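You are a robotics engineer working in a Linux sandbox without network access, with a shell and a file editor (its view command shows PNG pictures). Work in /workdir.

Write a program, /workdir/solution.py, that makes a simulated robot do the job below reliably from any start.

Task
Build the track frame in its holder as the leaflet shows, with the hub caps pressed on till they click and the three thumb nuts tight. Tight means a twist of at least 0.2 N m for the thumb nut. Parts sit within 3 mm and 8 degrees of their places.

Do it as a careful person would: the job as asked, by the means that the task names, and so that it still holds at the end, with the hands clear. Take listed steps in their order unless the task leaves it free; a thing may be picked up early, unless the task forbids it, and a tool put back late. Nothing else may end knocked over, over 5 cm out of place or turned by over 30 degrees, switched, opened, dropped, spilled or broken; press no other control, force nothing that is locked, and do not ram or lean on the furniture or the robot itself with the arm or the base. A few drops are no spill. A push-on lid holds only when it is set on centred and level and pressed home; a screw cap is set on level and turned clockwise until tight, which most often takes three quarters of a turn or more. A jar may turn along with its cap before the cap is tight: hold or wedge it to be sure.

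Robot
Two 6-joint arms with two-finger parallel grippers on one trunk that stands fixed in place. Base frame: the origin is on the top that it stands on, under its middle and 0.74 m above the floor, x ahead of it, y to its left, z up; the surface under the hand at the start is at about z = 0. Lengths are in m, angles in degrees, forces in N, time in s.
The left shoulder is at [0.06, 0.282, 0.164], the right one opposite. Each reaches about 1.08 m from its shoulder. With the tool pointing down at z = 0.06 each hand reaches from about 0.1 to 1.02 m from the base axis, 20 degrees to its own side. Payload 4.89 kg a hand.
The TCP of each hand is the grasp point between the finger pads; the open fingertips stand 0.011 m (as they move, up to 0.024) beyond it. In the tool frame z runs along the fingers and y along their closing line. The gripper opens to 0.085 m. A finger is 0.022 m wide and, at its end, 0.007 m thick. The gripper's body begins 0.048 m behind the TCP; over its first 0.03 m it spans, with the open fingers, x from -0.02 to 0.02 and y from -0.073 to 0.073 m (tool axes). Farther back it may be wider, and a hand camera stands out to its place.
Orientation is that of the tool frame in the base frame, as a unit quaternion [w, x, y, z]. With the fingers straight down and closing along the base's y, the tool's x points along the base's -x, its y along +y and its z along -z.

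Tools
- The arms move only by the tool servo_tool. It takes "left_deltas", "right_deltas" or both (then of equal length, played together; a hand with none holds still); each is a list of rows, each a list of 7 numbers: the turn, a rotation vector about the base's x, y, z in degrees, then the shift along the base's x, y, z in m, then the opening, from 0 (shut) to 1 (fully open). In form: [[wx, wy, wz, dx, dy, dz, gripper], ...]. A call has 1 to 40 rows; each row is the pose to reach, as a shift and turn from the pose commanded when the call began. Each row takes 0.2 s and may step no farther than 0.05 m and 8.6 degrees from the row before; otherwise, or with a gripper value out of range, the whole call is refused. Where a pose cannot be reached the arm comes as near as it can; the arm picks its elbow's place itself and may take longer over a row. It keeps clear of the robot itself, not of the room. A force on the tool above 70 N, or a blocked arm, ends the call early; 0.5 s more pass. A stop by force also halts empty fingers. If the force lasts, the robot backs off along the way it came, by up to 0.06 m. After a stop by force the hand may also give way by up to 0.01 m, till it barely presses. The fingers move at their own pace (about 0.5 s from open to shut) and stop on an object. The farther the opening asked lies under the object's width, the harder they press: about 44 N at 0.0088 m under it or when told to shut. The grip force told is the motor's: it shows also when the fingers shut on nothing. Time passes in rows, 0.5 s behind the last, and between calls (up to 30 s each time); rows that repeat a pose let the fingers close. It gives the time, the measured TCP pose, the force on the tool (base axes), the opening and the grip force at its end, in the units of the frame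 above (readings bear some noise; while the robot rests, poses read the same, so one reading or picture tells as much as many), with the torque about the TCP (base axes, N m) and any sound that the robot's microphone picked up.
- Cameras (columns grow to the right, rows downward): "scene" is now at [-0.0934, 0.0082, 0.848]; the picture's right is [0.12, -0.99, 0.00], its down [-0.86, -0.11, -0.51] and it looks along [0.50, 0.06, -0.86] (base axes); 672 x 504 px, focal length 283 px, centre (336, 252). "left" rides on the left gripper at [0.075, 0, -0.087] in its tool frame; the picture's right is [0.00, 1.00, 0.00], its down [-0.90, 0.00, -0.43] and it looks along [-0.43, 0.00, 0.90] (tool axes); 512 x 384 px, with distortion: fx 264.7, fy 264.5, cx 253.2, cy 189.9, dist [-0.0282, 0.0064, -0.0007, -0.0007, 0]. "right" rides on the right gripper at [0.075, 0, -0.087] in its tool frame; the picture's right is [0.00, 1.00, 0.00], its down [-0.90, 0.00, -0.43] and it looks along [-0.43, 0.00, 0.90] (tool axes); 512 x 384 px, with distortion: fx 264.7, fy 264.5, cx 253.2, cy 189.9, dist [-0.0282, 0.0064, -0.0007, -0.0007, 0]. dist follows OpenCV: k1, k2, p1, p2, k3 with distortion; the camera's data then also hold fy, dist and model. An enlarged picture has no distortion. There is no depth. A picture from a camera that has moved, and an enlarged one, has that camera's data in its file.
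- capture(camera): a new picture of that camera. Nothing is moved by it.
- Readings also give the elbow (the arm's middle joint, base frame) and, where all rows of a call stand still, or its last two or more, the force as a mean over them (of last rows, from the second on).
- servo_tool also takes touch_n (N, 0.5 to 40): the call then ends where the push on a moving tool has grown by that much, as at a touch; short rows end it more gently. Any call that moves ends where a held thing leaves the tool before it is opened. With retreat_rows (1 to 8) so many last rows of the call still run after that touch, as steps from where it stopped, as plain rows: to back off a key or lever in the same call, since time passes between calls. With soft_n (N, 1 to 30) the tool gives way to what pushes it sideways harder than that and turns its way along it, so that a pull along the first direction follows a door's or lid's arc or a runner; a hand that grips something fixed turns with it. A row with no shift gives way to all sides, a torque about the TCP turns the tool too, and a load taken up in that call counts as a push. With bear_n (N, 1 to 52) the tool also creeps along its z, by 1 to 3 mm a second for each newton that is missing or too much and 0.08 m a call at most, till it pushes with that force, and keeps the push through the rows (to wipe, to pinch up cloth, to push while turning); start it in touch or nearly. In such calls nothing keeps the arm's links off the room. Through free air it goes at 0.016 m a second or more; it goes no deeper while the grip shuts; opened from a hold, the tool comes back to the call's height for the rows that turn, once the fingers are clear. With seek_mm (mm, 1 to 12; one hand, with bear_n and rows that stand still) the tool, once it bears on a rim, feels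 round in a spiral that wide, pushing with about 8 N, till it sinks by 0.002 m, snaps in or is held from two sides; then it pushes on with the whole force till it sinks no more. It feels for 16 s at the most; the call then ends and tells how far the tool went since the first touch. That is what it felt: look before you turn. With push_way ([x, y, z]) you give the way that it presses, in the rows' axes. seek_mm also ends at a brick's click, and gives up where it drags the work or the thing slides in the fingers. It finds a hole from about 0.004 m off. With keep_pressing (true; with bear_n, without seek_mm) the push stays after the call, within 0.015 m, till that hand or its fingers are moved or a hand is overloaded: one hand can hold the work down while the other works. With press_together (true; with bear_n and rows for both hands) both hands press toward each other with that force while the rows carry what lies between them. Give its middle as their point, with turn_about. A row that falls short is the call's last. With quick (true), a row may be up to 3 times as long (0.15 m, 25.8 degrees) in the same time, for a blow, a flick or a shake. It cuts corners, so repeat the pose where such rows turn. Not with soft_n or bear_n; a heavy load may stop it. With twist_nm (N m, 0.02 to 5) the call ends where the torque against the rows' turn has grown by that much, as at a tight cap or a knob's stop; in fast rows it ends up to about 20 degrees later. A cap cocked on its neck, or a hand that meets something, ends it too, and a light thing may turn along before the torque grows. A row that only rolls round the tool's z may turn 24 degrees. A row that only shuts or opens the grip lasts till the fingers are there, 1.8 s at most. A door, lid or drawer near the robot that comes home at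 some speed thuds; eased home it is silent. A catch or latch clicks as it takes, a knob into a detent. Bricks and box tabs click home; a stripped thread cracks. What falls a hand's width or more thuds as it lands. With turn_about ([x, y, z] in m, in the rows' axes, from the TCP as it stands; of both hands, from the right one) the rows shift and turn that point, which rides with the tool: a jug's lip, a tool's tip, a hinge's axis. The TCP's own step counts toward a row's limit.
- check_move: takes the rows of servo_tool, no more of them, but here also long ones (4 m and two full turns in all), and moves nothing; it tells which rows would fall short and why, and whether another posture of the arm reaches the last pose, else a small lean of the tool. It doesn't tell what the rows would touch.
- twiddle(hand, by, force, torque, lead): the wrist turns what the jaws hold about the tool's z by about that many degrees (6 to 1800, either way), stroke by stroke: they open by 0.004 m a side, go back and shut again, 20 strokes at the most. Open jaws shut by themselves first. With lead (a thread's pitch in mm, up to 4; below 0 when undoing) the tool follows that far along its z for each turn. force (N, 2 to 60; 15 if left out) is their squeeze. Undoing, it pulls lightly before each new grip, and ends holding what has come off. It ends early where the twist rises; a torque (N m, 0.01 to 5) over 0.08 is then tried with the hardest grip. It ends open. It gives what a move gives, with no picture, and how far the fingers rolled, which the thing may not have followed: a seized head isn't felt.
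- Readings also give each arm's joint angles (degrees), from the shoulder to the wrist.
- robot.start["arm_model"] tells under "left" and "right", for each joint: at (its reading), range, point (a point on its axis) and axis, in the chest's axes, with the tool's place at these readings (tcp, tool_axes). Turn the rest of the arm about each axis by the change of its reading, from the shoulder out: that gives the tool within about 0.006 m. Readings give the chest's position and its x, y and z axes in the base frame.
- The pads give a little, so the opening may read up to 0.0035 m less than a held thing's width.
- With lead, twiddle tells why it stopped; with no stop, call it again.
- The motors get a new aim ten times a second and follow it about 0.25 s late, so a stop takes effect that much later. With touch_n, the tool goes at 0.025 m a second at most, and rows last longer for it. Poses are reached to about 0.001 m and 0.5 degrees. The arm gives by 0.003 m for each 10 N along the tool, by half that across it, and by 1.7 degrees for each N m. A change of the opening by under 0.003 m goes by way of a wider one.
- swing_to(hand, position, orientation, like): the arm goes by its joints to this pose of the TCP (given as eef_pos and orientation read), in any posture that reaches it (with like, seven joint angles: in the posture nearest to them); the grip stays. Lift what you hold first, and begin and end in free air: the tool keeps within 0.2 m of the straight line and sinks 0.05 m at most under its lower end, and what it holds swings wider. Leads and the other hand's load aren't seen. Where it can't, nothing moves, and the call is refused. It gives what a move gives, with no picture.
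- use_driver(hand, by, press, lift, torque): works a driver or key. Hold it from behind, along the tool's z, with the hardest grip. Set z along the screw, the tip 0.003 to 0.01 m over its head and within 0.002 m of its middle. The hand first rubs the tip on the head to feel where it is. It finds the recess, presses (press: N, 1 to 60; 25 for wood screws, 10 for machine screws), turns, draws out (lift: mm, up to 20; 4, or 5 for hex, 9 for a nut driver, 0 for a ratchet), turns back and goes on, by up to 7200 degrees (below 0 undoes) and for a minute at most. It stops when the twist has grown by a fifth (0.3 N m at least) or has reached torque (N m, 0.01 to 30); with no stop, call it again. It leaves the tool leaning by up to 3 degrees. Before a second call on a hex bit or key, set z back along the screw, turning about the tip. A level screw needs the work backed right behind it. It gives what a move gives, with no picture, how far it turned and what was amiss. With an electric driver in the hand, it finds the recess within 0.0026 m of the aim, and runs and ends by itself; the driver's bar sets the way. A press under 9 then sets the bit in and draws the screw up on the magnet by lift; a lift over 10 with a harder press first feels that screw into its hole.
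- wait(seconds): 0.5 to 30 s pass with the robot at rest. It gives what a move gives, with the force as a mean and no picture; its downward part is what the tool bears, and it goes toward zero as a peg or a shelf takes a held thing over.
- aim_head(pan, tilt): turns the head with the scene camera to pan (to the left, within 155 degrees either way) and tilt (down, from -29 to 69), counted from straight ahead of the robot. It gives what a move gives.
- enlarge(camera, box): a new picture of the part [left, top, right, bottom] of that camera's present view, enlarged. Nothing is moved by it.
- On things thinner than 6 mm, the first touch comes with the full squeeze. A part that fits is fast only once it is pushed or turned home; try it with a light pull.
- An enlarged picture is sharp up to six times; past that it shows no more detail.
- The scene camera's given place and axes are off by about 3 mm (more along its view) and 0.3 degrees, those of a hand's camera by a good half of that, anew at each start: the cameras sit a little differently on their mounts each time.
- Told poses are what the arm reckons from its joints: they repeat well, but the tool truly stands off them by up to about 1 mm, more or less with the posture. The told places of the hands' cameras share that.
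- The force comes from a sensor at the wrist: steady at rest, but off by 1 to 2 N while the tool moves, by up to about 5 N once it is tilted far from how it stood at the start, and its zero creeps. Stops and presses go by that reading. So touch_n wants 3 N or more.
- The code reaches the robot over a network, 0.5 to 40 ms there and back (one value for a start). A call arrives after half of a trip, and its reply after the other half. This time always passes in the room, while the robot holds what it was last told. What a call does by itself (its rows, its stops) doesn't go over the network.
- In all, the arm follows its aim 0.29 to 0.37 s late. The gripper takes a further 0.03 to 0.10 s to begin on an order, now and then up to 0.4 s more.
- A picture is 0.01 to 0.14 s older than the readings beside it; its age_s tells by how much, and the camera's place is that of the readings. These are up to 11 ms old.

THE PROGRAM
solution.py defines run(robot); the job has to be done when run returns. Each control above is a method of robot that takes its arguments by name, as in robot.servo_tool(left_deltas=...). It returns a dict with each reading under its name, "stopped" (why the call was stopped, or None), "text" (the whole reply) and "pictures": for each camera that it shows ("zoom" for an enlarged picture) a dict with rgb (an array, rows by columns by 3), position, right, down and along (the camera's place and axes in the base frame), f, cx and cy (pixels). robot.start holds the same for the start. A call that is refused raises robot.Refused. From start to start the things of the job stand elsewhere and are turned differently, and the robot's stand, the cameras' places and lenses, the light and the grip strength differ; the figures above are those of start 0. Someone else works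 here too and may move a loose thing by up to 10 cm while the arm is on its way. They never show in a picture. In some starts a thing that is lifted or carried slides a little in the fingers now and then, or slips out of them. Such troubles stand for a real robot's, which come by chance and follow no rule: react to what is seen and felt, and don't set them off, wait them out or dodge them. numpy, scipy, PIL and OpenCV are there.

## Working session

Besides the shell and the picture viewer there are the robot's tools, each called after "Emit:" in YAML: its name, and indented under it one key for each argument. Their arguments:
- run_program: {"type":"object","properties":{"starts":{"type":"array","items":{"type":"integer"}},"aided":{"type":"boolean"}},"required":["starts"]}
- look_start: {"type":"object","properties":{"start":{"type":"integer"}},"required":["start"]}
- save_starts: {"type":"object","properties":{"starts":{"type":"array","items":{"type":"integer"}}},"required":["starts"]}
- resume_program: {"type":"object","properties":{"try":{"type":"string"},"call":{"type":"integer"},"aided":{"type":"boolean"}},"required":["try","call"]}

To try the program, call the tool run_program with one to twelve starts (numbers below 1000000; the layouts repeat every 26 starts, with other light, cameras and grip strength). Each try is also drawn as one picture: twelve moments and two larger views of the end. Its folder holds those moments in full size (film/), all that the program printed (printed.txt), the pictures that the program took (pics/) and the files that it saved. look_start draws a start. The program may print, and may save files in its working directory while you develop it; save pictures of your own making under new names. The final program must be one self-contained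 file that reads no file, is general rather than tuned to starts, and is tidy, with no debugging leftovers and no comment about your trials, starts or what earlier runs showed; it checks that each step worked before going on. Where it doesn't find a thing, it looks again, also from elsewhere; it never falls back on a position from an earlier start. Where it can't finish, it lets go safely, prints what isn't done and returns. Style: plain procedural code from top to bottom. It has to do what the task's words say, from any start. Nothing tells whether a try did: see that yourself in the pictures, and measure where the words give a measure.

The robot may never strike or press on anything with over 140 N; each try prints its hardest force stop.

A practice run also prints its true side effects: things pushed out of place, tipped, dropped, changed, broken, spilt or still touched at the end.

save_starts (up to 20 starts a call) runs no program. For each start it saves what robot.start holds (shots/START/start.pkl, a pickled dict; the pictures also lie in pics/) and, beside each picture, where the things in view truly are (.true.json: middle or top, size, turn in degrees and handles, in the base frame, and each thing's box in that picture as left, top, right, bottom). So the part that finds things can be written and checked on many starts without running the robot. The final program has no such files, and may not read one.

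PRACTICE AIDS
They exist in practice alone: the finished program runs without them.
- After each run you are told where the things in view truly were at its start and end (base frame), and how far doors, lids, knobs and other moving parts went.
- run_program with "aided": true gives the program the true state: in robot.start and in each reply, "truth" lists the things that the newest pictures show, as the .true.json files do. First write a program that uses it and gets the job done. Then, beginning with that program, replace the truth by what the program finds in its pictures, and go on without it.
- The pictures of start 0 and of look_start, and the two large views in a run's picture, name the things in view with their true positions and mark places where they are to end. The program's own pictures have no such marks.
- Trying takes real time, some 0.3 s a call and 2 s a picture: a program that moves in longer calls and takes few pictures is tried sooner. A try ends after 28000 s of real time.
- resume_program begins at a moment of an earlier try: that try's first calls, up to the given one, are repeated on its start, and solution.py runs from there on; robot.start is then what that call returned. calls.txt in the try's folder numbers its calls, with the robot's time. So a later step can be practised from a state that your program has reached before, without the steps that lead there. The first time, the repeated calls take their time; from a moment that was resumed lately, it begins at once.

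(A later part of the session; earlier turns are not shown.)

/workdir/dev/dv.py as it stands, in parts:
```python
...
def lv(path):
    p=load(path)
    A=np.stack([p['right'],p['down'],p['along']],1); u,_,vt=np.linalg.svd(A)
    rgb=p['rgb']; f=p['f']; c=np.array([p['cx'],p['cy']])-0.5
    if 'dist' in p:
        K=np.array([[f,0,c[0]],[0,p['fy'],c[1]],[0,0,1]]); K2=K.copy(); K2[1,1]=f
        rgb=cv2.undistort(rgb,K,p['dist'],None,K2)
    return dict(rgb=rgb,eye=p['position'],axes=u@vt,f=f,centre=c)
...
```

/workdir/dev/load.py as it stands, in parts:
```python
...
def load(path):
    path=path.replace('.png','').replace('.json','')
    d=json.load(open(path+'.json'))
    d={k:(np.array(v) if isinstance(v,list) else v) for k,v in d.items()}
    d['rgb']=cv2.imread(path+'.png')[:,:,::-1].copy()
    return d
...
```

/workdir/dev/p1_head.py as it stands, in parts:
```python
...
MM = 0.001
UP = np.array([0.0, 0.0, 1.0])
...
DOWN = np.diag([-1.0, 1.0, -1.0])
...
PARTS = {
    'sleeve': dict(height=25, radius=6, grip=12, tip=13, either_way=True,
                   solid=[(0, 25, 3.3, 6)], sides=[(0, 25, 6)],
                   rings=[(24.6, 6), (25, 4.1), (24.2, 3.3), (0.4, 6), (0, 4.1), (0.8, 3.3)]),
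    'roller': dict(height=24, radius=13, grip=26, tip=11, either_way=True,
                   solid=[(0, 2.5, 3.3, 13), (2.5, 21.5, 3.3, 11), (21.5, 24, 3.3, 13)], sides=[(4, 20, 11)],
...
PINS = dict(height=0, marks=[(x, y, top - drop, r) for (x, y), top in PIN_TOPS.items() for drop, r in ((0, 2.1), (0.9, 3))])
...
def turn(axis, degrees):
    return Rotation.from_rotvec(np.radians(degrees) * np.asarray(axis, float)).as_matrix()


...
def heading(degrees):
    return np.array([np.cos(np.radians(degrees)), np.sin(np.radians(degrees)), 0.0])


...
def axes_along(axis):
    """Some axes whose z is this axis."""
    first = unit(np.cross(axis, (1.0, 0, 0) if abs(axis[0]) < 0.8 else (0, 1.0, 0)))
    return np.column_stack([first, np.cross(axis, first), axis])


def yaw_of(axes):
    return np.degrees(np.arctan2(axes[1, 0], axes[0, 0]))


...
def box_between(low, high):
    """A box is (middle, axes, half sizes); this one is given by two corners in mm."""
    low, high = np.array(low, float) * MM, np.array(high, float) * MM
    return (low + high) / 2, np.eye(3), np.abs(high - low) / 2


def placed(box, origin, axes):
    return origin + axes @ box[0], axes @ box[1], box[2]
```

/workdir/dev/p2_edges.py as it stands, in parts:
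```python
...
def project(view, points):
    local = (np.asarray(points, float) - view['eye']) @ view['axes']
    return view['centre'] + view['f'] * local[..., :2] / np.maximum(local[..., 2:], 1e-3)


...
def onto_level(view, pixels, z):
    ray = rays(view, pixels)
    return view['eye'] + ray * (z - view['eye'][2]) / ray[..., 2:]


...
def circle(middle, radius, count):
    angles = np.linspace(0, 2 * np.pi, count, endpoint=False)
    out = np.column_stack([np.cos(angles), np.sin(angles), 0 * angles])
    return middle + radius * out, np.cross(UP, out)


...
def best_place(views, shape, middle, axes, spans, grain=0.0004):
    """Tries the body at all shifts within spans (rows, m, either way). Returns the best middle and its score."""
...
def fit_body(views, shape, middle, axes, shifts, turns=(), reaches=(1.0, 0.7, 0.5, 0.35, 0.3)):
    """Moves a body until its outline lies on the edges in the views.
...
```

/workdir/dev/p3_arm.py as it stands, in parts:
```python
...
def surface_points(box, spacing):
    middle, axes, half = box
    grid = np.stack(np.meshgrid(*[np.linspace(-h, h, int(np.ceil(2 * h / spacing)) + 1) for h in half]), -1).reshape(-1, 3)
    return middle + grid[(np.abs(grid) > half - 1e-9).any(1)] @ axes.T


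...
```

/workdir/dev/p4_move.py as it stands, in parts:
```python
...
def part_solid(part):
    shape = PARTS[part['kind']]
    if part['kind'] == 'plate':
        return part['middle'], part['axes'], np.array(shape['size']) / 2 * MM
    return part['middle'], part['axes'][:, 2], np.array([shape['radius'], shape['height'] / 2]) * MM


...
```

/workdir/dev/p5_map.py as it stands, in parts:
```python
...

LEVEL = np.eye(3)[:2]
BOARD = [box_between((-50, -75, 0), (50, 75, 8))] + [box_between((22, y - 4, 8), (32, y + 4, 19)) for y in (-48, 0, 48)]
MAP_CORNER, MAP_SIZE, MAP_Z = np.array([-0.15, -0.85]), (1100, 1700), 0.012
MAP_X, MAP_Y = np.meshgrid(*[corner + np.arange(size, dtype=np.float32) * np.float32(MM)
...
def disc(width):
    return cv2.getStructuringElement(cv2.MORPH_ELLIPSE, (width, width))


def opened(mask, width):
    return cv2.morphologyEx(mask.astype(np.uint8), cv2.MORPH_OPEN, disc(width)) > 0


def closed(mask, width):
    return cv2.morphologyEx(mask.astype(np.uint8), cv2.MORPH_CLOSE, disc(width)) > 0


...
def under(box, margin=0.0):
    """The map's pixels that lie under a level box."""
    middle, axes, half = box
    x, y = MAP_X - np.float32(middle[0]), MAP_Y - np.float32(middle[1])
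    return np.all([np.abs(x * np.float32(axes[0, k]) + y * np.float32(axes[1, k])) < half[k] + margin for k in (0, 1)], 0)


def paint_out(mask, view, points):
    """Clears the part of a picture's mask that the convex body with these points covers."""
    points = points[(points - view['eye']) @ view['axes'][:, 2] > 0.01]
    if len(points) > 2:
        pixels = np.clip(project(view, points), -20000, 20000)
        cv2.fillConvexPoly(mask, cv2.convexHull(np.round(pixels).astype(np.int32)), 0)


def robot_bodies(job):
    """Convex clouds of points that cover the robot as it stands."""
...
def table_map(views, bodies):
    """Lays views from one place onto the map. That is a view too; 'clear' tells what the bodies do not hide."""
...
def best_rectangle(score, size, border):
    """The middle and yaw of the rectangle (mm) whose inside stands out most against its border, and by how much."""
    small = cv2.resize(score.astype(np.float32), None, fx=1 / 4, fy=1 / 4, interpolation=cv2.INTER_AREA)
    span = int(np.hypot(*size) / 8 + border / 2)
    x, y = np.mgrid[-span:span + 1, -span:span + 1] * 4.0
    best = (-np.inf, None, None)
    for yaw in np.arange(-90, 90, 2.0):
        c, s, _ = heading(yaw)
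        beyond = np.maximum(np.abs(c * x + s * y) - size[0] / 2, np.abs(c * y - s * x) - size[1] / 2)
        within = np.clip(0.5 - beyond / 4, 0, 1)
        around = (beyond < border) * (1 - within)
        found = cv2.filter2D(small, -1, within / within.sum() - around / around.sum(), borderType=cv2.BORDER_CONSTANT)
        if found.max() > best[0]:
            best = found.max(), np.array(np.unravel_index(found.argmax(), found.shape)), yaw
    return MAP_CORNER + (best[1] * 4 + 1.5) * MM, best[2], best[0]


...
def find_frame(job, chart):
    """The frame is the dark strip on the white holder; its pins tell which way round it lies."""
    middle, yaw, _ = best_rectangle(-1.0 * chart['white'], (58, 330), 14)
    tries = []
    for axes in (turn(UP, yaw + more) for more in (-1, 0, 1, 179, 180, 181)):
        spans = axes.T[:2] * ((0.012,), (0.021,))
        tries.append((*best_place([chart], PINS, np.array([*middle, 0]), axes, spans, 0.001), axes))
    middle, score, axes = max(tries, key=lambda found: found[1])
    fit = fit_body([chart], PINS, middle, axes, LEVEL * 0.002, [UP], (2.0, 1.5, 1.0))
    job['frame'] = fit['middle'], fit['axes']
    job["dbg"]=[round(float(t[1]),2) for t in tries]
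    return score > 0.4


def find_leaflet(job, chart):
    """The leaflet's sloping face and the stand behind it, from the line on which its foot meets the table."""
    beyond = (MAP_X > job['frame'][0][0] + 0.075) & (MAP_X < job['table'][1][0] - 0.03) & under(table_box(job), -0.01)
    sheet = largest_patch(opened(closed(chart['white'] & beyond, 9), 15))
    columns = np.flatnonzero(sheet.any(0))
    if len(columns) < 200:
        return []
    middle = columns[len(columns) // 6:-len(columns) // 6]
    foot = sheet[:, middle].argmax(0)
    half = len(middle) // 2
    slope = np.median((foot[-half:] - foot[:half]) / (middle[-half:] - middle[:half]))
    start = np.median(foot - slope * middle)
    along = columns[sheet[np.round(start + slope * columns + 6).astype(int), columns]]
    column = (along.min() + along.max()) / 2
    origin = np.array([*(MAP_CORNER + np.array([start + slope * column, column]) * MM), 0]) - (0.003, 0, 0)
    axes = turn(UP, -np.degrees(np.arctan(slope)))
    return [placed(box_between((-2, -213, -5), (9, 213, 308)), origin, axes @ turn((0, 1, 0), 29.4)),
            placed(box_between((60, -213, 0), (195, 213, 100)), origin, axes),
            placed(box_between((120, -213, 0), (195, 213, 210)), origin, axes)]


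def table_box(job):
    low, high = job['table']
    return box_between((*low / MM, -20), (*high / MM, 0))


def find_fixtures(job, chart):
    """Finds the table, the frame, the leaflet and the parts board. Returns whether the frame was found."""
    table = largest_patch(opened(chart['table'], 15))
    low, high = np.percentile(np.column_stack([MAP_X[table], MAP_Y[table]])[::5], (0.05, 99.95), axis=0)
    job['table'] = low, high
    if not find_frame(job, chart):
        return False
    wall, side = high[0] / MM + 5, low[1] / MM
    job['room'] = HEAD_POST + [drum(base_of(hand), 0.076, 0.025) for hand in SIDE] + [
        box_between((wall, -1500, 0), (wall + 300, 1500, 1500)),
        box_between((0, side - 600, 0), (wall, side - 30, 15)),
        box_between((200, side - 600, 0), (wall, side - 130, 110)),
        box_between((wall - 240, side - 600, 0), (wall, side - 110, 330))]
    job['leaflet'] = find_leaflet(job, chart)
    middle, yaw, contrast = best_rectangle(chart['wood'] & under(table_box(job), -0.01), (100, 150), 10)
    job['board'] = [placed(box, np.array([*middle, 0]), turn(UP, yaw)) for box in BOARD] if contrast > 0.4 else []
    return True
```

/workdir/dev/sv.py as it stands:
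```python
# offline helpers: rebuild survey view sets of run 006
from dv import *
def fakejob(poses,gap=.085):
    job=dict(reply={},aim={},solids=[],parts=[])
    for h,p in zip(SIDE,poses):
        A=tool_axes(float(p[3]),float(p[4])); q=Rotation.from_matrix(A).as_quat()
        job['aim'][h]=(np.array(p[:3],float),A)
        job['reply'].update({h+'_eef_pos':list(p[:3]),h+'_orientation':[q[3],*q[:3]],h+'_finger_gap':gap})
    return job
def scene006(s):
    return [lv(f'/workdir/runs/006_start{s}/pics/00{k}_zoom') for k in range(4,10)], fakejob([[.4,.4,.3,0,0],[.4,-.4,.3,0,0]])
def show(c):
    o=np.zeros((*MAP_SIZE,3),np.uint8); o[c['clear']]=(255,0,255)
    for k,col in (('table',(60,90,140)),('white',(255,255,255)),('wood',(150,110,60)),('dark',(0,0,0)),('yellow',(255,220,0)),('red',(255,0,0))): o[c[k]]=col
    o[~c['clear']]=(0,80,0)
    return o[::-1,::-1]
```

View /tmp/a.png

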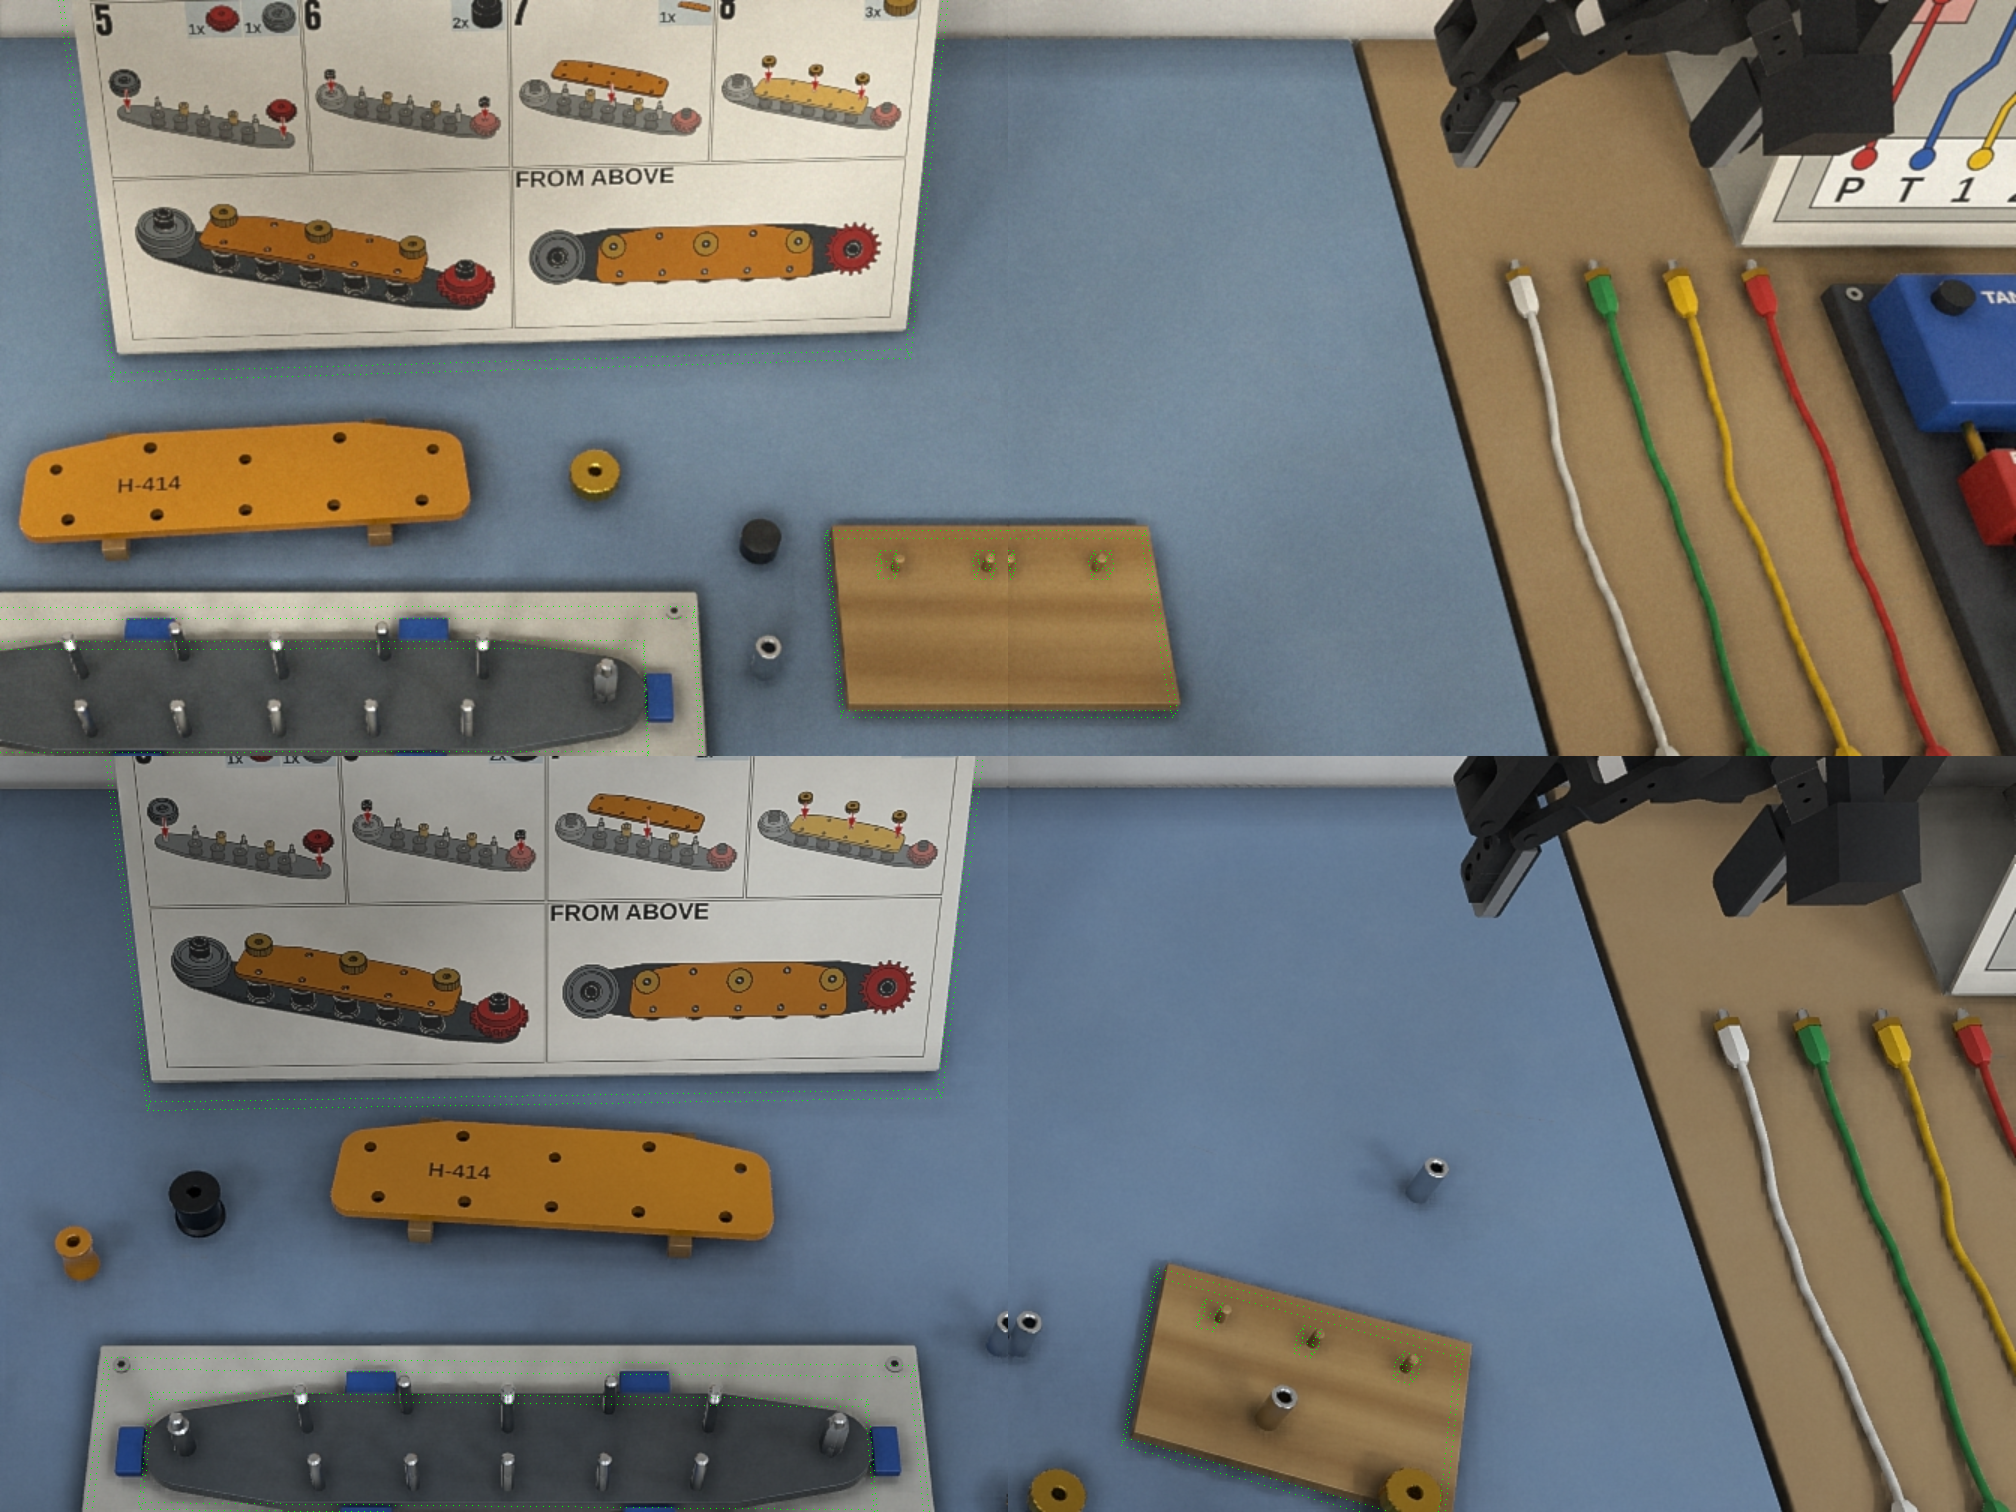

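```bash
cd /workdir/dev; python3 - <<'E'
s=open('p5_map.py').read()
s=s.replace('    job["dbg"]=[round(float(t[1]),2) for t in tries]\n    return score > 0.4','    return score > 0.46')
s=s.replace("for y in (-48, 0, 48)]","for y in (-45, 0, 45)]\nHOLDER = [box_between((-61, -198, 0), (61, 198, 12)), box_between((-29, -186, 12), (29, 186, 20))] + [\n    box_between((-44, y - 15, 12), (44, y + 15, 20)) for y in (-66, 66)]\nRESTS = [box_between((-36, y - 6, -15), (36, y + 6, -3)) for y in (-63, 63)]")
s=s.replace("    origin = np.array([*(MAP_CORNER + np.array([start + slope * column, column]) * MM), 0]) - (0.003, 0, 0)\n","    origin = onto_level(chart, (column, start + slope * column), 0) - (0.002, 0, 0)\n")
s=s.replace("    return MAP_CORNER + (best[1] * 4 + 1.5) * MM, best[2], best[0]","    return best[1][::-1] * 4 + 1.5, best[2], best[0]")
s=s.replace('"""The middle and yaw of the rectangle (mm)','"""The pixel and yaw of the rectangle (mm)')
s=s.replace("    middle, yaw, _ = best_rectangle(-1.0","    pixel, yaw, _ = best_rectangle(-1.0")
s=s.replace("best_place([chart], PINS, np.array([*middle, 0]), axes","best_place([chart], PINS, onto_level(chart, pixel, 0.02) * (1, 1, 0), axes")
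s=s.replace("""    middle, yaw, contrast = best_rectangle(chart['wood'] & under(table_box(job), -0.01), (100, 150), 10)
    job['board'] = [placed(box, np.array([*middle, 0]), turn(UP, yaw)) for box in BOARD] if contrast > 0.4 else []
    return True
""","""    pixel, yaw, contrast = best_rectangle(chart['wood'] & under(table_box(job), -0.01), (100, 150), 10)
    middle = onto_level(chart, pixel, 0.008) * (1, 1, 0)
    job['board'] = [placed(box, middle, turn(UP, yaw)) for box in BOARD] if contrast > 0.4 else []
    return True
""")
s+='''

def part_points(part, margin=0.0):
    """Points whose hull covers a part."""
    middle, axes, half = part_solid(part)
    if part['kind'] == 'plate':
        return surface_points((middle, axes, half + margin), 0.03)
    rim = circle(0, half[0] + margin, 20)[0]
    return middle + np.vstack([rim + UP * sign * (half[1] + margin) for sign in (-1, 1)]) @ part['axes'].T


def uncovered(chart, clouds):
    """The map's pixels that none of these convex clouds of points covers."""
    mask = np.ones(MAP_SIZE, np.uint8)
    for points in clouds:
        paint_out(mask, chart, points)
    return mask > 0


def box_points(boxes, margin):
    return [surface_points((middle, axes, half + margin), 0.03) for middle, axes, half in boxes]


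def ground_under(job, place):
    """The height of what a part would stand on there."""
    boxes = job['board'][:1] + [placed(box, *job['frame']) for box in HOLDER]
    boxes += [part_solid(part) for part in job['parts'] if part['kind'] == 'plate']
    tops = [middle[2] + half[2] for middle, axes, half in boxes if (np.abs((place - middle) @ axes)[:2] < half[:2]).all()]
    return max(tops, default=0.0)


def resting_poses(kind):
    """The ways that a round part can rest on a level top: its axis and the height of its middle."""
    shape = PARTS[kind]
    poses = [(axis, shape['height'] / 2 * MM) for axis in ([UP] if shape['either_way'] else [UP, -UP])]
    return poses + [(heading(yaw), shape['radius'] * MM) for yaw in range(0, 180 if shape['either_way'] else 360, 15)]


def overlap(chart, odd, part):
    """How well the part's shadow on the map fits the odd pixels round it."""
    hull = cv2.convexHull(np.round(project(chart, part_points(part))).astype(np.int32))[:, 0]
    low = np.maximum(hull.min(0) - 6, 0)
    near = odd[low[1]:hull[:, 1].max() + 7, low[0]:hull[:, 0].max() + 7]
    if not near.size:
        return 0.0
    within = cv2.fillConvexPoly(np.zeros(near.shape, np.uint8), hull - low, 1)
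    around = cv2.dilate(within, disc(11)) > 0
    return (near & (within > 0)).sum() / max(((near & around) | (within > 0)).sum(), 1)


def name_blob(job, chart, odd, pixel, radius):
    """The part that best explains the odd patch at this pixel."""
    near = np.hypot(*(np.mgrid[-30:31, -30:31])) <= radius + 1
    share = {name: cv2.getRectSubPix(chart[name].view(np.uint8), (61, 61), pixel)[near].mean() for name in COLOURED}
    colour = max(share, key=share.get)
    kinds = COLOURED[colour] if share[colour] > 0.3 else ['sleeve', 'cap']
    kinds = [kind for kind in kinds if radius < 2 * PARTS[kind]['radius']]
    kinds += ['idler'] * (radius > 11 and (colour == 'dark' or share[colour] <= 0.3)) + ['sleeve'] * (radius < 7 and colour == 'dark')
    best = dict(score=0.0)
    for kind in kinds:
        for axis, height in resting_poses(kind):
            level = ground_under(job, onto_level(chart, pixel, MAP_Z)) + height
            axes = axes_along(axis)
            span = 0.016 if kind in ('sleeve', 'idler', 'sprocket') else 0.011
            middle, score = best_place([chart], PARTS[kind], onto_level(chart, pixel, level), axes, LEVEL * span, 0.001)
            part = dict(kind=kind, middle=middle, axes=axes, edges=score)
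            part['fill'] = overlap(chart, odd, part)
            part['score'] = score + 0.5 * part['fill'] * (kind != 'sleeve') + 0.3 * (kind == 'sleeve') + 0.06 * (axis[2] > 0)
            best = max(best, part, key=lambda found: found['score'])
    return best


def find_loose_parts(job, chart):
    """The round parts that lie about on this map, and the mask of where they were looked for."""
    plate = [part_points(part, 0.004) for part in job['parts'] if part['kind'] == 'plate']
    searched = chart['clear'] & under(table_box(job), -0.008) & uncovered(chart, box_points(job['leaflet'][:1], 0.004) + plate)
    searched &= uncovered(chart, box_points([placed(box_between((-32, -182, 12), (32, 182, 62)), *job['frame'])], 0))
    beside = uncovered(chart, box_points([placed(HOLDER[0], *job['frame'])], 0.004) + box_points(job['rests'], 0.003))
    odd = searched & (chart['yellow'] | chart['red'] | beside & ~chart['table'] & ~chart['wood'])
    odd = opened(closed(opened(odd, 3), 7), 5)
    left, parts = odd.astype(np.uint8), []
    for _ in range(45):
        _, radius, _, pixel = cv2.minMaxLoc(cv2.distanceTransform(left, cv2.DIST_L2, 5))
        if radius < 2.8:
            break
        part = name_blob(job, chart, odd, pixel, radius)
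        cv2.circle(left, pixel, int(radius) + 4, 0, -1)
        if part['score'] > 0.5:
            paint_out(left, chart, part_points(part, 0.004))
            parts.append(dict(part, r=radius))
    return parts, searched & beside


def find_plate(job, chart):
    """The plate is the long yellow patch; its holes tell which way round it lies."""
    yellow = chart['yellow'] & under(table_box(job)) & uncovered(chart, box_points(job['leaflet'][:1], 0.004))
    pixel, yaw, contrast = best_rectangle(yellow, (56, 220), 8)
    if contrast < 0.5:
        return None
    tries = []
    for axes in (turn(UP, yaw + more + half) @ flip for more in (-1.5, 0, 1.5) for half in (0, 180) for flip in (np.eye(3), DOWN)):
        tries.append((*best_place([chart], PARTS['plate'], onto_level(chart, pixel, 0.015), axes, LEVEL * 0.009, 0.001), axes))
    middle, score, axes = max(tries, key=lambda found: found[1])
    fit = fit_body([chart], PARTS['plate'], middle, axes, LEVEL * 0.002, [UP], (2.0, 1.5, 1.0))
    return dict(kind='plate', middle=fit['middle'], axes=fit['axes'], score=score, all=[round(float(t[1]),2) for t in tries])
'''
s=s.replace("LEVEL = np.eye(3)[:2]\n","LEVEL = np.eye(3)[:2]\nCOLOURED = dict(dark=['roller', 'cap'], yellow=['top roller', 'nut'], red=['sprocket'])\n")
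open('p5_map.py','w').write(s)
E
cat >> sv.py <<'E'
NAMES={'black track roller':'roller','yellow top roller':'top roller','red sprocket':'sprocket','spacer sleeve':'sleeve','thumb nut':'nut','hub cap':'cap','idler wheel':'idler','outer plate':'plate'}
def truth006(s):
    return [dict(kind=NAMES[t['name']],middle=np.array(t['centre']),tilt=t.get('tilt',0),yaw=t['yaw']) for t in json.load(open(f'/workdir/runs/006_start{s}/truth.json')) if t['name'] in NAMES]
E
cat > /tmp/t8.py <<'E'
import sys; sys.path.insert(0,'/workdir/dev')
from sv import *
import time,json
for s in map(int,sys.argv[1:]):
    views,job=scene006(s); t=time.time()
    wide=lv(f'/workdir/runs/006_start{s}/pics/003_scene')
    chart=table_map([wide]+views,robot_bodies(job))
    find_fixtures(job,chart); t1=time.time()
    pl=find_plate(job,chart); job['parts']=[pl]; job['rests']=[placed(b,pl['middle'],pl['axes']) for b in RESTS]
    parts,searched=find_loose_parts(job,chart)
    T=truth006(s); tp=[x for x in T if x['kind']=='plate'][0]; off=tp['middle']-pl['middle']; off[2]=0
    print(s,'t',round(t1-t,1),round(time.time()-t1,1),'plate',(off*1e3).round(),round(yaw_of(pl['axes'])-90-tp['yaw'],1),pl['axes'][2,2].round(),pl['all'][4:8])
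    for p in parts:
        d=[np.linalg.norm((x['middle']-p['middle']-off)[:2]) for x in T]; k=int(np.argmin(d)); x=T[k]
        bad=d[k]>.008 or x['kind']!=p['kind'] or p['axes'][2,2]<.9
        if d[k]<.02: x['seen']=True
        if bad or p['score']<.85: print('   ','BAD' if bad else 'low',p['kind'],p['middle'].round(3),p['axes'][:,2].round(1),'e%.2f f%.2f s%.2f r%.0f'%(p['edges'],p['fill'],p['score'],p['r']),x['kind'],x['tilt'],round(d[k]*1e3))
    print('    missed',[(x['kind'],x['middle'][:2].tolist(),bool(searched[tuple(np.round(project(chart,x['middle'])[::-1]).astype(int))])) for x in T if not x.get('seen') and x['kind']!='plate'])
E
python3 /tmp/t8.py 1 2 3 4 5 6 > /tmp/o1 2>&1 & python3 /tmp/t8.py 7 8 9 10 11 12 > /tmp/o2 2>&1; wait; cat /tmp/o1 /tmp/o2
```

```text
Traceback (most recent call last):
  File "/tmp/t8.py", line 10, in <module>
    parts,searched=find_loose_parts(job,chart)
                   ~~~~~~~~~~~~~~~~^^^^^^^^^^^
  File "sol", line 852, in find_loose_parts
  File "sol", line 824, in name_blob
TypeError: can't multiply sequence by non-int of type 'numpy.bool'
Traceback (most recent call last):
  File "/tmp/t8.py", line 10, in <module>
    parts,searched=find_loose_parts(job,chart)
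                   ~~~~~~~~~~~~~~~~^^^^^^^^^^^
  File "sol", line 852, in find_loose_parts
  File "sol", line 824, in name_blob
TypeError: can't multiply sequence by non-int of type 'numpy.bool'
```

```bash
cd /workdir/dev; python3 - <<'E'
s=open('p5_map.py').read()
a=s.index("    colour = max(share, key=share.get)"); b=s.index("    best = dict(score=0.0)")
s=s[:a]+'''    colour = max(share, key=share.get) if max(share.values()) > 0.3 else 'dark'
    kinds = [kind for kind in COLOURED[colour] if 0.3 < radius / PARTS[kind]['radius'] < 1.9]
'''+s[b:]
s=s.replace("dark=['roller', 'cap']","dark=['roller', 'cap', 'sleeve', 'idler']")
open('p5_map.py','w').write(s)
E
python3 /tmp/t8.py 1 2 3 4 5 6 > /tmp/o1 2>&1 & python3 /tmp/t8.py 7 8 9 10 11 12 > /tmp/o2 2>&1; wait; cat /tmp/o1 /tmp/o2
```

```text
1 t 2.8 2.8 plate [-0.  7.  0.] 0.4 -1.0 [0.82, 0.44, 0.44, 0.83]
    BAD sleeve [-0.022 -0.381  0.006] [1.  0.3 0. ] e0.35 f0.04 s0.65 r6 cap 0 274
    BAD sleeve [-0.067  0.38   0.012] [0. 0. 1.] e0.29 f0.00 s0.65 r6 top roller 0 254
    BAD sleeve [0.648 0.657 0.006] [1. 0. 0.] e0.54 f0.62 s0.84 r6 roller 0 271
    BAD sleeve [0.008 0.359 0.006] [1. 0. 0.] e0.35 f0.00 s0.65 r5 top roller 0 190
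    BAD sleeve [0.115 0.266 0.006] [1.  0.3 0. ] e0.40 f0.01 s0.70 r4 roller 0 145
    BAD sleeve [0.643 0.527 0.012] [0. 0. 1.] e0.57 f0.07 s0.93 r4 roller 0 204
    BAD sleeve [0.658 0.519 0.006] [1. 0. 0.] e0.63 f0.38 s0.93 r4 roller 0 218
    BAD sleeve [-0.004 -0.376  0.012] [0. 0. 1.] e0.30 f0.00 s0.66 r3 cap 0 256
    missed [('top roller', [0.181, 0.442], False)]
2 t 2.5 4.4 plate [ 1. -6.  0.] -0.2 1.0 [0.86, 0.46, 0.46, 0.85]
    BAD roller [-0.123 -0.411  0.013] [1. 0. 0.] e0.37 f0.71 s0.73 r13 sprocket 0 199
    BAD idler [-0.123 -0.382  0.029] [1. 0. 0.] e0.38 f0.78 s0.77 r12 sprocket 0 180
    BAD idler [-0.124 -0.322  0.029] [1. 0. 0.] e0.38 f0.77 s0.77 r12 sprocket 0 151
    BAD idler [-0.124 -0.279  0.029] [1. 0. 0.] e0.36 f0.77 s0.75 r12 sprocket 0 142
    BAD idler [-0.124 -0.238  0.029] [1. 0. 0.] e0.37 f0.76 s0.75 r12 sprocket 0 146
    BAD idler [-0.125 -0.191  0.029] [1. 0. 0.] e0.37 f0.73 s0.73 r12 sprocket 0 164
    BAD idler [-0.125 -0.144  0.029] [1. 0. 0.] e0.36 f0.73 s0.73 r12 sprocket 0 191
    BAD idler [-0.125 -0.069  0.029] [1. 0. 0.] e0.42 f0.72 s0.78 r11 sprocket 0 247
    BAD cap [-0.123  0.054  0.007] [0. 0. 1.] e0.55 f0.55 s0.88 r11 cap 0 294
    BAD idler [-0.126  0.073  0.029] [1. 0. 0.] e0.42 f0.71 s0.78 r11 cap 0 302
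    BAD idler [-0.127  0.123  0.029] [1. 0. 0.] e0.37 f0.69 s0.71 r11 cap 0 321
    BAD idler [-0.126  0.177  0.029] [1. 0. 0.] e0.38 f0.68 s0.72 r11 cap 0 346
    BAD idler [-0.127  0.209  0.029] [1. 0. 0.] e0.38 f0.68 s0.72 r11 cap 0 366
    BAD idler [-0.127  0.269  0.029] [1. 0. 0.] e0.39 f0.68 s0.73 r11 idler 0 356
    BAD idler [-0.127  0.319  0.029] [1. 0. 0.] e0.41 f0.68 s0.76 r11 idler 0 326
    BAD sleeve [-0.13   0.433  0.006] [1. 0. 0.] e0.48 f0.48 s0.78 r9 idler 0 283
    BAD sleeve [-0.129  0.367  0.006] [1. 0. 0.] e0.51 f0.45 s0.81 r9 idler 0 304
    BAD cap [-0.127  0.399  0.007] [0. 0. 1.] e0.38 f0.64 s0.76 r9 idler 0 290
    BAD sleeve [-0.018 -0.377  0.006] [1.  0.3 0. ] e0.29 f0.05 s0.59 r8 sprocket 0 112
    BAD roller [-0.123 -0.431  0.013] [1. 0. 0.] e0.37 f0.62 s0.67 r6 sprocket 0 213
    BAD sleeve [-0.13   0.433  0.006] [1. 0. 0.] e0.47 f0.47 s0.77 r5 idler 0 283
    BAD roller [-0.125 -0.106  0.013] [1. 0. 0.] e0.37 f0.66 s0.69 r4 sprocket 0 218
    BAD sleeve [-0.053 -0.408  0.012] [0. 0. 1.] e0.19 f0.00 s0.55 r4 sprocket 0 154
    BAD sleeve [-0.024  0.385  0.006] [-1.   0.3  0. ] e0.33 f0.02 s0.63 r4 idler 0 203
    missed [('nut', [0.236, -0.079], False), ('roller', [0.188, 0.566], False), ('idler', [0.147, 0.491], False), ('sleeve', [0.151, -0.337], False)]
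3 t 2.4 2.5 plate [2. 1. 0.] 0.1 1.0 [0.84, 0.46, 0.46, 0.82]
    BAD sleeve [-0.023  0.38   0.006] [-1.   0.3  0. ] e0.29 f0.02 s0.59 r7 roller 0 295
    BAD sleeve [-0.054 -0.388  0.006] [1. 0. 0.] e0.36 f0.01 s0.66 r4 nut 0 263
    BAD sleeve [-0.063  0.382  0.012] [0. 0. 1.] e0.28 f0.00 s0.64 r4 roller 0 336
    BAD sleeve [-0.004  0.379  0.006] [1. 0. 0.] e0.40 f0.00 s0.70 r4 roller 0 277
    BAD sleeve [-0.008 -0.376  0.012] [0. 0. 1.] e0.37 f0.00 s0.73 r3 nut 0 222
    missed [('nut', [0.205, -0.444], False)]
4 t 2.3 3.6 plate [-5. -9.  0.] 0.1 -1.0 [0.79, 0.44, 0.44, 0.8]
    BAD cap [-0.036 -0.385  0.007] [0. 0. 1.] e0.21 f0.55 s0.54 r12 sprocket 0 274
    BAD sleeve [ 0.234 -0.536  0.006] [1. 0. 0.] e0.47 f0.51 s0.77 r7 sleeve 0 152
    BAD sleeve [ 0.434 -0.52   0.012] [0. 0. 1.] e0.34 f0.18 s0.70 r6 sleeve 0 120
    BAD sleeve [ 0.778 -0.542  0.006] [-0.3  1.   0. ] e0.58 f0.21 s0.88 r5 cap 0 358
    BAD sleeve [ 0.007 -0.362  0.006] [1. 0. 0.] e0.41 f0.00 s0.71 r4 sprocket 0 226
    BAD sleeve [ 0.061 -0.345  0.006] [0.3 1.  0. ] e0.44 f0.02 s0.74 r4 sprocket 0 170
    BAD sleeve [ 0.252 -0.545  0.006] [0. 1. 0.] e0.50 f0.22 s0.80 r4 sleeve 0 147
    BAD sleeve [ 0.259 -0.542  0.006] [1. 0. 0.] e0.43 f0.11 s0.73 r4 sleeve 0 140
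    BAD sleeve [ 0.296 -0.521  0.012] [0. 0. 1.] e0.36 f0.20 s0.72 r4 sleeve 0 101
    BAD sleeve [ 0.466 -0.52   0.012] [0. 0. 1.] e0.35 f0.21 s0.71 r4 sleeve 0 145
    BAD sleeve [ 0.65  -0.527  0.012] [0. 0. 1.] e0.55 f0.03 s0.91 r4 cap 0 299
    BAD sleeve [ 0.651 -0.528  0.012] [0. 0. 1.] e0.55 f0.02 s0.91 r4 cap 0 301
    BAD sleeve [ 0.372 -0.54   0.006] [0.7 0.7 0. ] e0.41 f0.18 s0.71 r4 sleeve 0 108
    BAD sleeve [ 0.496 -0.52   0.012] [0. 0. 1.] e0.34 f0.13 s0.70 r4 sleeve 0 170
    BAD sleeve [-0.049 -0.386  0.006] [1. 0. 0.] e0.37 f0.30 s0.67 r3 sprocket 0 286
    BAD sleeve [ 0.119 -0.266  0.006] [-1.   0.3  0. ] e0.38 f0.00 s0.68 r3 sprocket 0 92
    BAD sleeve [ 0.769 -0.538  0.006] [-0.9  0.5  0. ] e0.57 f0.34 s0.87 r3 cap 0 351
    BAD sleeve [-0.004  0.045  0.012] [0. 0. 1.] e0.56 f0.00 s0.92 r3 nut 0 116
    BAD sleeve [ 0.234 -0.536  0.006] [1. 0. 0.] e0.47 f0.51 s0.77 r3 sleeve 0 152
    BAD sleeve [ 0.302 -0.521  0.012] [0. 0. 1.] e0.35 f0.19 s0.71 r3 sleeve 0 98
    BAD sleeve [ 0.311 -0.521  0.012] [0. 0. 1.] e0.35 f0.19 s0.71 r3 sleeve 0 94
    BAD sleeve [ 0.332 -0.521  0.012] [0. 0. 1.] e0.36 f0.18 s0.72 r3 sleeve 0 87
    BAD sleeve [ 0.347 -0.521  0.012] [0. 0. 1.] e0.34 f0.18 s0.70 r3 sleeve 0 86
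    BAD sleeve [ 0.376 -0.521  0.012] [0. 0. 1.] e0.35 f0.21 s0.71 r3 sleeve 0 90
    BAD sleeve [ 0.397 -0.52   0.012] [0. 0. 1.] e0.34 f0.21 s0.70 r3 sleeve 0 98
    BAD sleeve [ 0.539 -0.526  0.006] [0.9 0.5 0. ] e0.40 f0.21 s0.70 r3 cap 0 207
    BAD sleeve [ 0.544 -0.52   0.012] [0. 0. 1.] e0.35 f0.18 s0.71 r3 cap 0 206
    BAD sleeve [ 0.59  -0.526  0.006] [0.9 0.5 0. ] e0.41 f0.11 s0.71 r3 cap 0 247
    BAD sleeve [ 0.627 -0.522  0.006] [0.7 0.7 0. ] e0.45 f0.12 s0.75 r3 cap 0 277
    BAD sleeve [ 0.668 -0.52   0.006] [1. 0. 0.] e0.61 f0.38 s0.91 r3 cap 0 303
    missed [('nut', [0.105, 0.019], False), ('top roller', [0.098, 0.265], True)]
5 t 2.4 2.1 plate [ 1. -1.  0.] 0.8 1.0 [0.85, 0.46, 0.46, 0.84]
    BAD sleeve [-0.013  0.373  0.012] [0. 0. 1.] e0.22 f0.17 s0.58 r10 roller 0 213
    BAD sleeve [-0.046  0.378  0.012] [0. 0. 1.] e0.21 f0.16 s0.57 r7 roller 0 239
    BAD sleeve [-0.02  -0.382  0.006] [1.  0.3 0. ] e0.37 f0.02 s0.67 r5 sprocket 0 180
    BAD sleeve [-0.022 -0.382  0.006] [1.  0.3 0. ] e0.37 f0.02 s0.67 r4 sprocket 0 181
    missed [('nut', [0.226, -0.306], False), ('sprocket', [0.148, -0.316], False)]
6 t 2.4 4.4 plate [0. 3. 0.] -0.0 1.0 [0.84, 0.44, 0.44, 0.82]
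    BAD roller [-0.128 -0.425  0.013] [1. 0. 0.] e0.43 f0.70 s0.78 r12 sprocket 0 330
    BAD idler [-0.127 -0.403  0.029] [1. 0. 0.] e0.42 f0.74 s0.79 r12 sprocket 0 327
    BAD idler [-0.128 -0.372  0.029] [1. 0. 0.] e0.39 f0.73 s0.76 r12 nut 0 315
    BAD idler [-0.127 -0.34   0.029] [1. 0. 0.] e0.39 f0.74 s0.76 r12 nut 0 301
    BAD idler [-0.127 -0.284  0.029] [1. 0. 0.] e0.38 f0.74 s0.74 r12 nut 0 286
    BAD idler [-0.127 -0.254  0.029] [1. 0. 0.] e0.37 f0.74 s0.74 r12 nut 0 282
    BAD idler [-0.127 -0.219  0.029] [1. 0. 0.] e0.37 f0.74 s0.73 r12 nut 0 282
    BAD idler [-0.127 -0.188  0.029] [1. 0. 0.] e0.37 f0.73 s0.73 r12 nut 0 285
    BAD idler [-0.127 -0.152  0.029] [1. 0. 0.] e0.36 f0.73 s0.72 r12 cap 0 288
    BAD idler [-0.127 -0.1    0.029] [1. 0. 0.] e0.36 f0.73 s0.73 r12 cap 0 279
    BAD cap [-0.125 -0.052  0.007] [0. 0. 1.] e0.52 f0.57 s0.86 r12 cap 0 277
    BAD cap [-0.125  0.051  0.007] [0. 0. 1.] e0.54 f0.56 s0.88 r12 roller 0 248
    BAD idler [-0.127  0.07   0.029] [1. 0. 0.] e0.41 f0.75 s0.78 r12 roller 0 239
    BAD idler [-0.127  0.128  0.029] [1. 0. 0.] e0.37 f0.73 s0.73 r12 roller 0 215
    BAD idler [-0.127  0.175  0.029] [1. 0. 0.] e0.37 f0.74 s0.74 r12 roller 0 205
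    BAD idler [-0.126  0.237  0.029] [1. 0. 0.] e0.36 f0.76 s0.74 r12 roller 0 208
    BAD roller [-0.126  0.285  0.013] [1. 0. 0.] e0.44 f0.71 s0.80 r12 roller 0 222
    BAD roller [-0.126  0.39   0.013] [1. 0. 0.] e0.42 f0.71 s0.77 r12 roller 0 281
    BAD idler [-0.126  0.399  0.029] [1. 0. 0.] e0.38 f0.78 s0.77 r12 roller 0 288
    BAD idler [-0.128  0.32   0.029] [1. 0. 0.] e0.47 f0.69 s0.81 r11 roller 0 240
    BAD sleeve [-0.024  0.382  0.006] [-1.   0.3  0. ] e0.28 f0.03 s0.58 r6 roller 0 212
    BAD sleeve [-0.026 -0.385  0.006] [1.  0.3 0. ] e0.33 f0.01 s0.63 r4 sprocket 0 226
    BAD roller [-0.128 -0.443  0.013] [1. 0. 0.] e0.47 f0.51 s0.72 r4 sprocket 0 332
    BAD roller [-0.126  0.438  0.013] [1. 0. 0.] e0.39 f0.57 s0.67 r4 roller 0 317
    BAD cap [ 0.153 -0.232  0.007] [0. 0. 1.] e0.66 f0.68 s1.06 r4 nut 0 1
    BAD sleeve [-0.029  0.383  0.006] [-1.   0.3  0. ] e0.23 f0.02 s0.53 r3 roller 0 215
    BAD sleeve [-0.069  0.414  0.012] [0. 0. 1.] e0.16 f0.00 s0.52 r3 roller 0 263
    BAD sleeve [-0.003  0.382  0.006] [-1.   0.3  0. ] e0.43 f0.03 s0.73 r3 roller 0 203
    missed [('sprocket', [0.2, -0.39], False)]
7 t 2.7 2.1 plate [-4.  2.  0.] 0.0 1.0 [0.79, 0.43, 0.43, 0.78]
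    BAD cap [ 0.262 -0.255  0.007] [0. 0. 1.] e0.79 f0.78 s1.24 r9 sleeve 0 75
    BAD sleeve [-0.02   0.377  0.006] [-1.   0.3  0. ] e0.33 f0.00 s0.63 r7 roller 0 189
    BAD sleeve [0.151 0.    0.006] [0. 1. 0.] e0.65 f0.00 s0.95 r5 roller 0 1
    BAD sleeve [-0.052  0.387  0.006] [1. 0. 0.] e0.36 f0.02 s0.66 r5 roller 0 221
    BAD top roller [ 0.569 -0.251  0.009] [0.3 1.  0. ] e0.69 f0.44 s0.91 r3 nut 0 4
    BAD sleeve [ 0.368 -0.335  0.006] [0. 1. 0.] e0.59 f0.02 s0.89 r3 sleeve 0 89
    missed [('roller', [0.159, 0.335], False)]
8 t 2.5 2.3 plate [0. 0. 0.] 0.1 -1.0 [0.79, 0.44, 0.44, 0.79]
    BAD sleeve [-0.024  0.376  0.006] [-1.   0.3  0. ] e0.26 f0.10 s0.56 r10 roller 0 237
    BAD sleeve [-0.024 -0.381  0.006] [1.  0.3 0. ] e0.29 f0.05 s0.59 r6 sleeve 0 220
    BAD sleeve [-0.056  0.382  0.006] [1. 0. 0.] e0.37 f0.01 s0.67 r6 roller 0 269
    BAD sleeve [-0.005 -0.38   0.006] [1.  0.3 0. ] e0.36 f0.05 s0.66 r4 sleeve 0 202
    BAD sleeve [0.001 0.373 0.006] [1. 0. 0.] e0.38 f0.00 s0.68 r4 roller 0 212
    BAD sleeve [-0.062 -0.387  0.012] [0. 0. 1.] e0.30 f0.00 s0.66 r3 sleeve 0 259
    missed [('roller', [0.213, 0.364], False), ('sleeve', [0.197, -0.387], False)]
9 t 2.6 2.3 plate [-3.  0.  0.] -0.7 1.0 [0.69, 0.42, 0.43, 0.67]
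    BAD cap [ 0.569 -0.245  0.007] [0. 0. 1.] e0.83 f0.75 s1.26 r10 sleeve 0 56
    BAD sleeve [-0.02  -0.381  0.006] [1.  0.3 0. ] e0.33 f0.02 s0.63 r6 nut 0 254
    BAD cap [ 0.119 -0.17   0.007] [0. 0. 1.] e0.67 f0.64 s1.05 r4 nut 0 3
    BAD sleeve [-0.054 -0.389  0.006] [1. 0. 0.] e0.40 f0.00 s0.70 r4 nut 0 280
    missed []
10 t 2.6 2.7 plate [ 6. -0.  0.] -0.5 1.0 [0.84, 0.46, 0.46, 0.84]
    BAD roller [0.122 0.241 0.013] [0. 1. 0.] e0.49 f0.70 s0.84 r13 idler 0 16
    BAD sleeve [0.11  0.248 0.012] [0. 0. 1.] e0.57 f0.41 s0.93 r11 idler 0 3
    BAD sleeve [-0.028 -0.38   0.006] [1. 0. 0.] e0.31 f0.03 s0.61 r7 nut 0 210
    BAD cap [0.251 0.317 0.007] [0. 0. 1.] e0.69 f0.57 s1.04 r7 roller 0 13
    BAD sleeve [-0.065  0.382  0.012] [0. 0. 1.] e0.40 f0.00 s0.76 r5 idler 0 218
    BAD sleeve [-0.065 -0.386  0.012] [0. 0. 1.] e0.32 f0.01 s0.68 r4 nut 0 247
    BAD sleeve [-0.003  0.377  0.012] [0. 0. 1.] e0.29 f0.00 s0.65 r4 idler 0 169
    BAD sleeve [-0.001 -0.379  0.006] [-1.   0.3  0. ] e0.49 f0.00 s0.79 r3 nut 0 185
    BAD sleeve [0.105 0.254 0.006] [-0.9  0.5  0. ] e0.57 f0.46 s0.87 r3 idler 0 5
    BAD sleeve [-0.058 -0.385  0.006] [1. 0. 0.] e0.37 f0.00 s0.67 r3 nut 0 240
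    missed [('nut', [0.178, -0.314], False)]
11 t 2.5 2.3 plate [-2. -0.  0.] -0.2 1.0 [0.85, 0.44, 0.44, 0.83]
    BAD sleeve [-0.045 -0.395  0.006] [0. 1. 0.] e0.29 f0.24 s0.59 r9 sprocket 0 251
    BAD roller [ 0.304 -0.324  0.012] [0. 0. 1.] e0.80 f0.44 s1.08 r5 nut 0 9
    BAD sleeve [-0.013  0.377  0.012] [0. 0. 1.] e0.25 f0.02 s0.61 r5 top roller 0 197
    BAD sleeve [-0.003 -0.366  0.012] [0. 0. 1.] e0.36 f0.00 s0.72 r4 sprocket 0 204
    BAD sleeve [-0.052  0.39   0.006] [1. 0. 0.] e0.42 f0.02 s0.72 r3 top roller 0 238
    missed [('sprocket', [0.197, -0.335], False), ('top roller', [0.177, 0.332], False)]
12 t 2.3 2.2 plate [ 3. -7.  0.] -0.2 -1.0 [0.76, 0.47, 0.47, 0.78]
    BAD roller [-0.039 -0.383  0.012] [0. 0. 1.] e0.15 f0.66 s0.54 r17 cap 0 173
    BAD cap [ 0.553 -0.303  0.007] [0. 0. 1.] e0.83 f0.75 s1.27 r9 cap 0 10
    BAD sleeve [ 0.006 -0.357  0.006] [1. 0. 0.] e0.47 f0.00 s0.77 r5 cap 0 122
    BAD sleeve [ 0.109 -0.263  0.006] [1. 0. 0.] e0.43 f0.10 s0.73 r5 nut 0 12
    BAD sleeve [-0.013  0.379  0.012] [0. 0. 1.] e0.24 f0.01 s0.60 r4 top roller 0 213
    BAD sleeve [ 0.633 -0.522  0.012] [0. 0. 1.] e0.55 f0.03 s0.91 r4 cap 0 225
    BAD sleeve [ 0.633 -0.522  0.012] [0. 0. 1.] e0.55 f0.03 s0.91 r4 cap 0 225
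    BAD sleeve [-0.01   0.047  0.012] [0. 0. 1.] e0.55 f0.03 s0.91 r3 sleeve 0 183
    BAD sleeve [-0.009  0.047  0.012] [0. 0. 1.] e0.56 f0.03 s0.92 r3 sleeve 0 182
    BAD sleeve [-0.001  0.048  0.012] [0. 0. 1.] e0.55 f0.03 s0.91 r3 sleeve 0 174
    BAD sleeve [ 0.054 -0.341  0.006] [0.3 1.  0. ] e0.49 f0.14 s0.79 r3 cap 0 72
    BAD sleeve [ 0.637 -0.524  0.012] [0. 0. 1.] e0.56 f0.01 s0.92 r3 cap 0 229
    missed [('roller', [0.191, 0.299], False), ('top roller', [0.203, 0.372], False), ('cap', [0.125, -0.326], False)]
```

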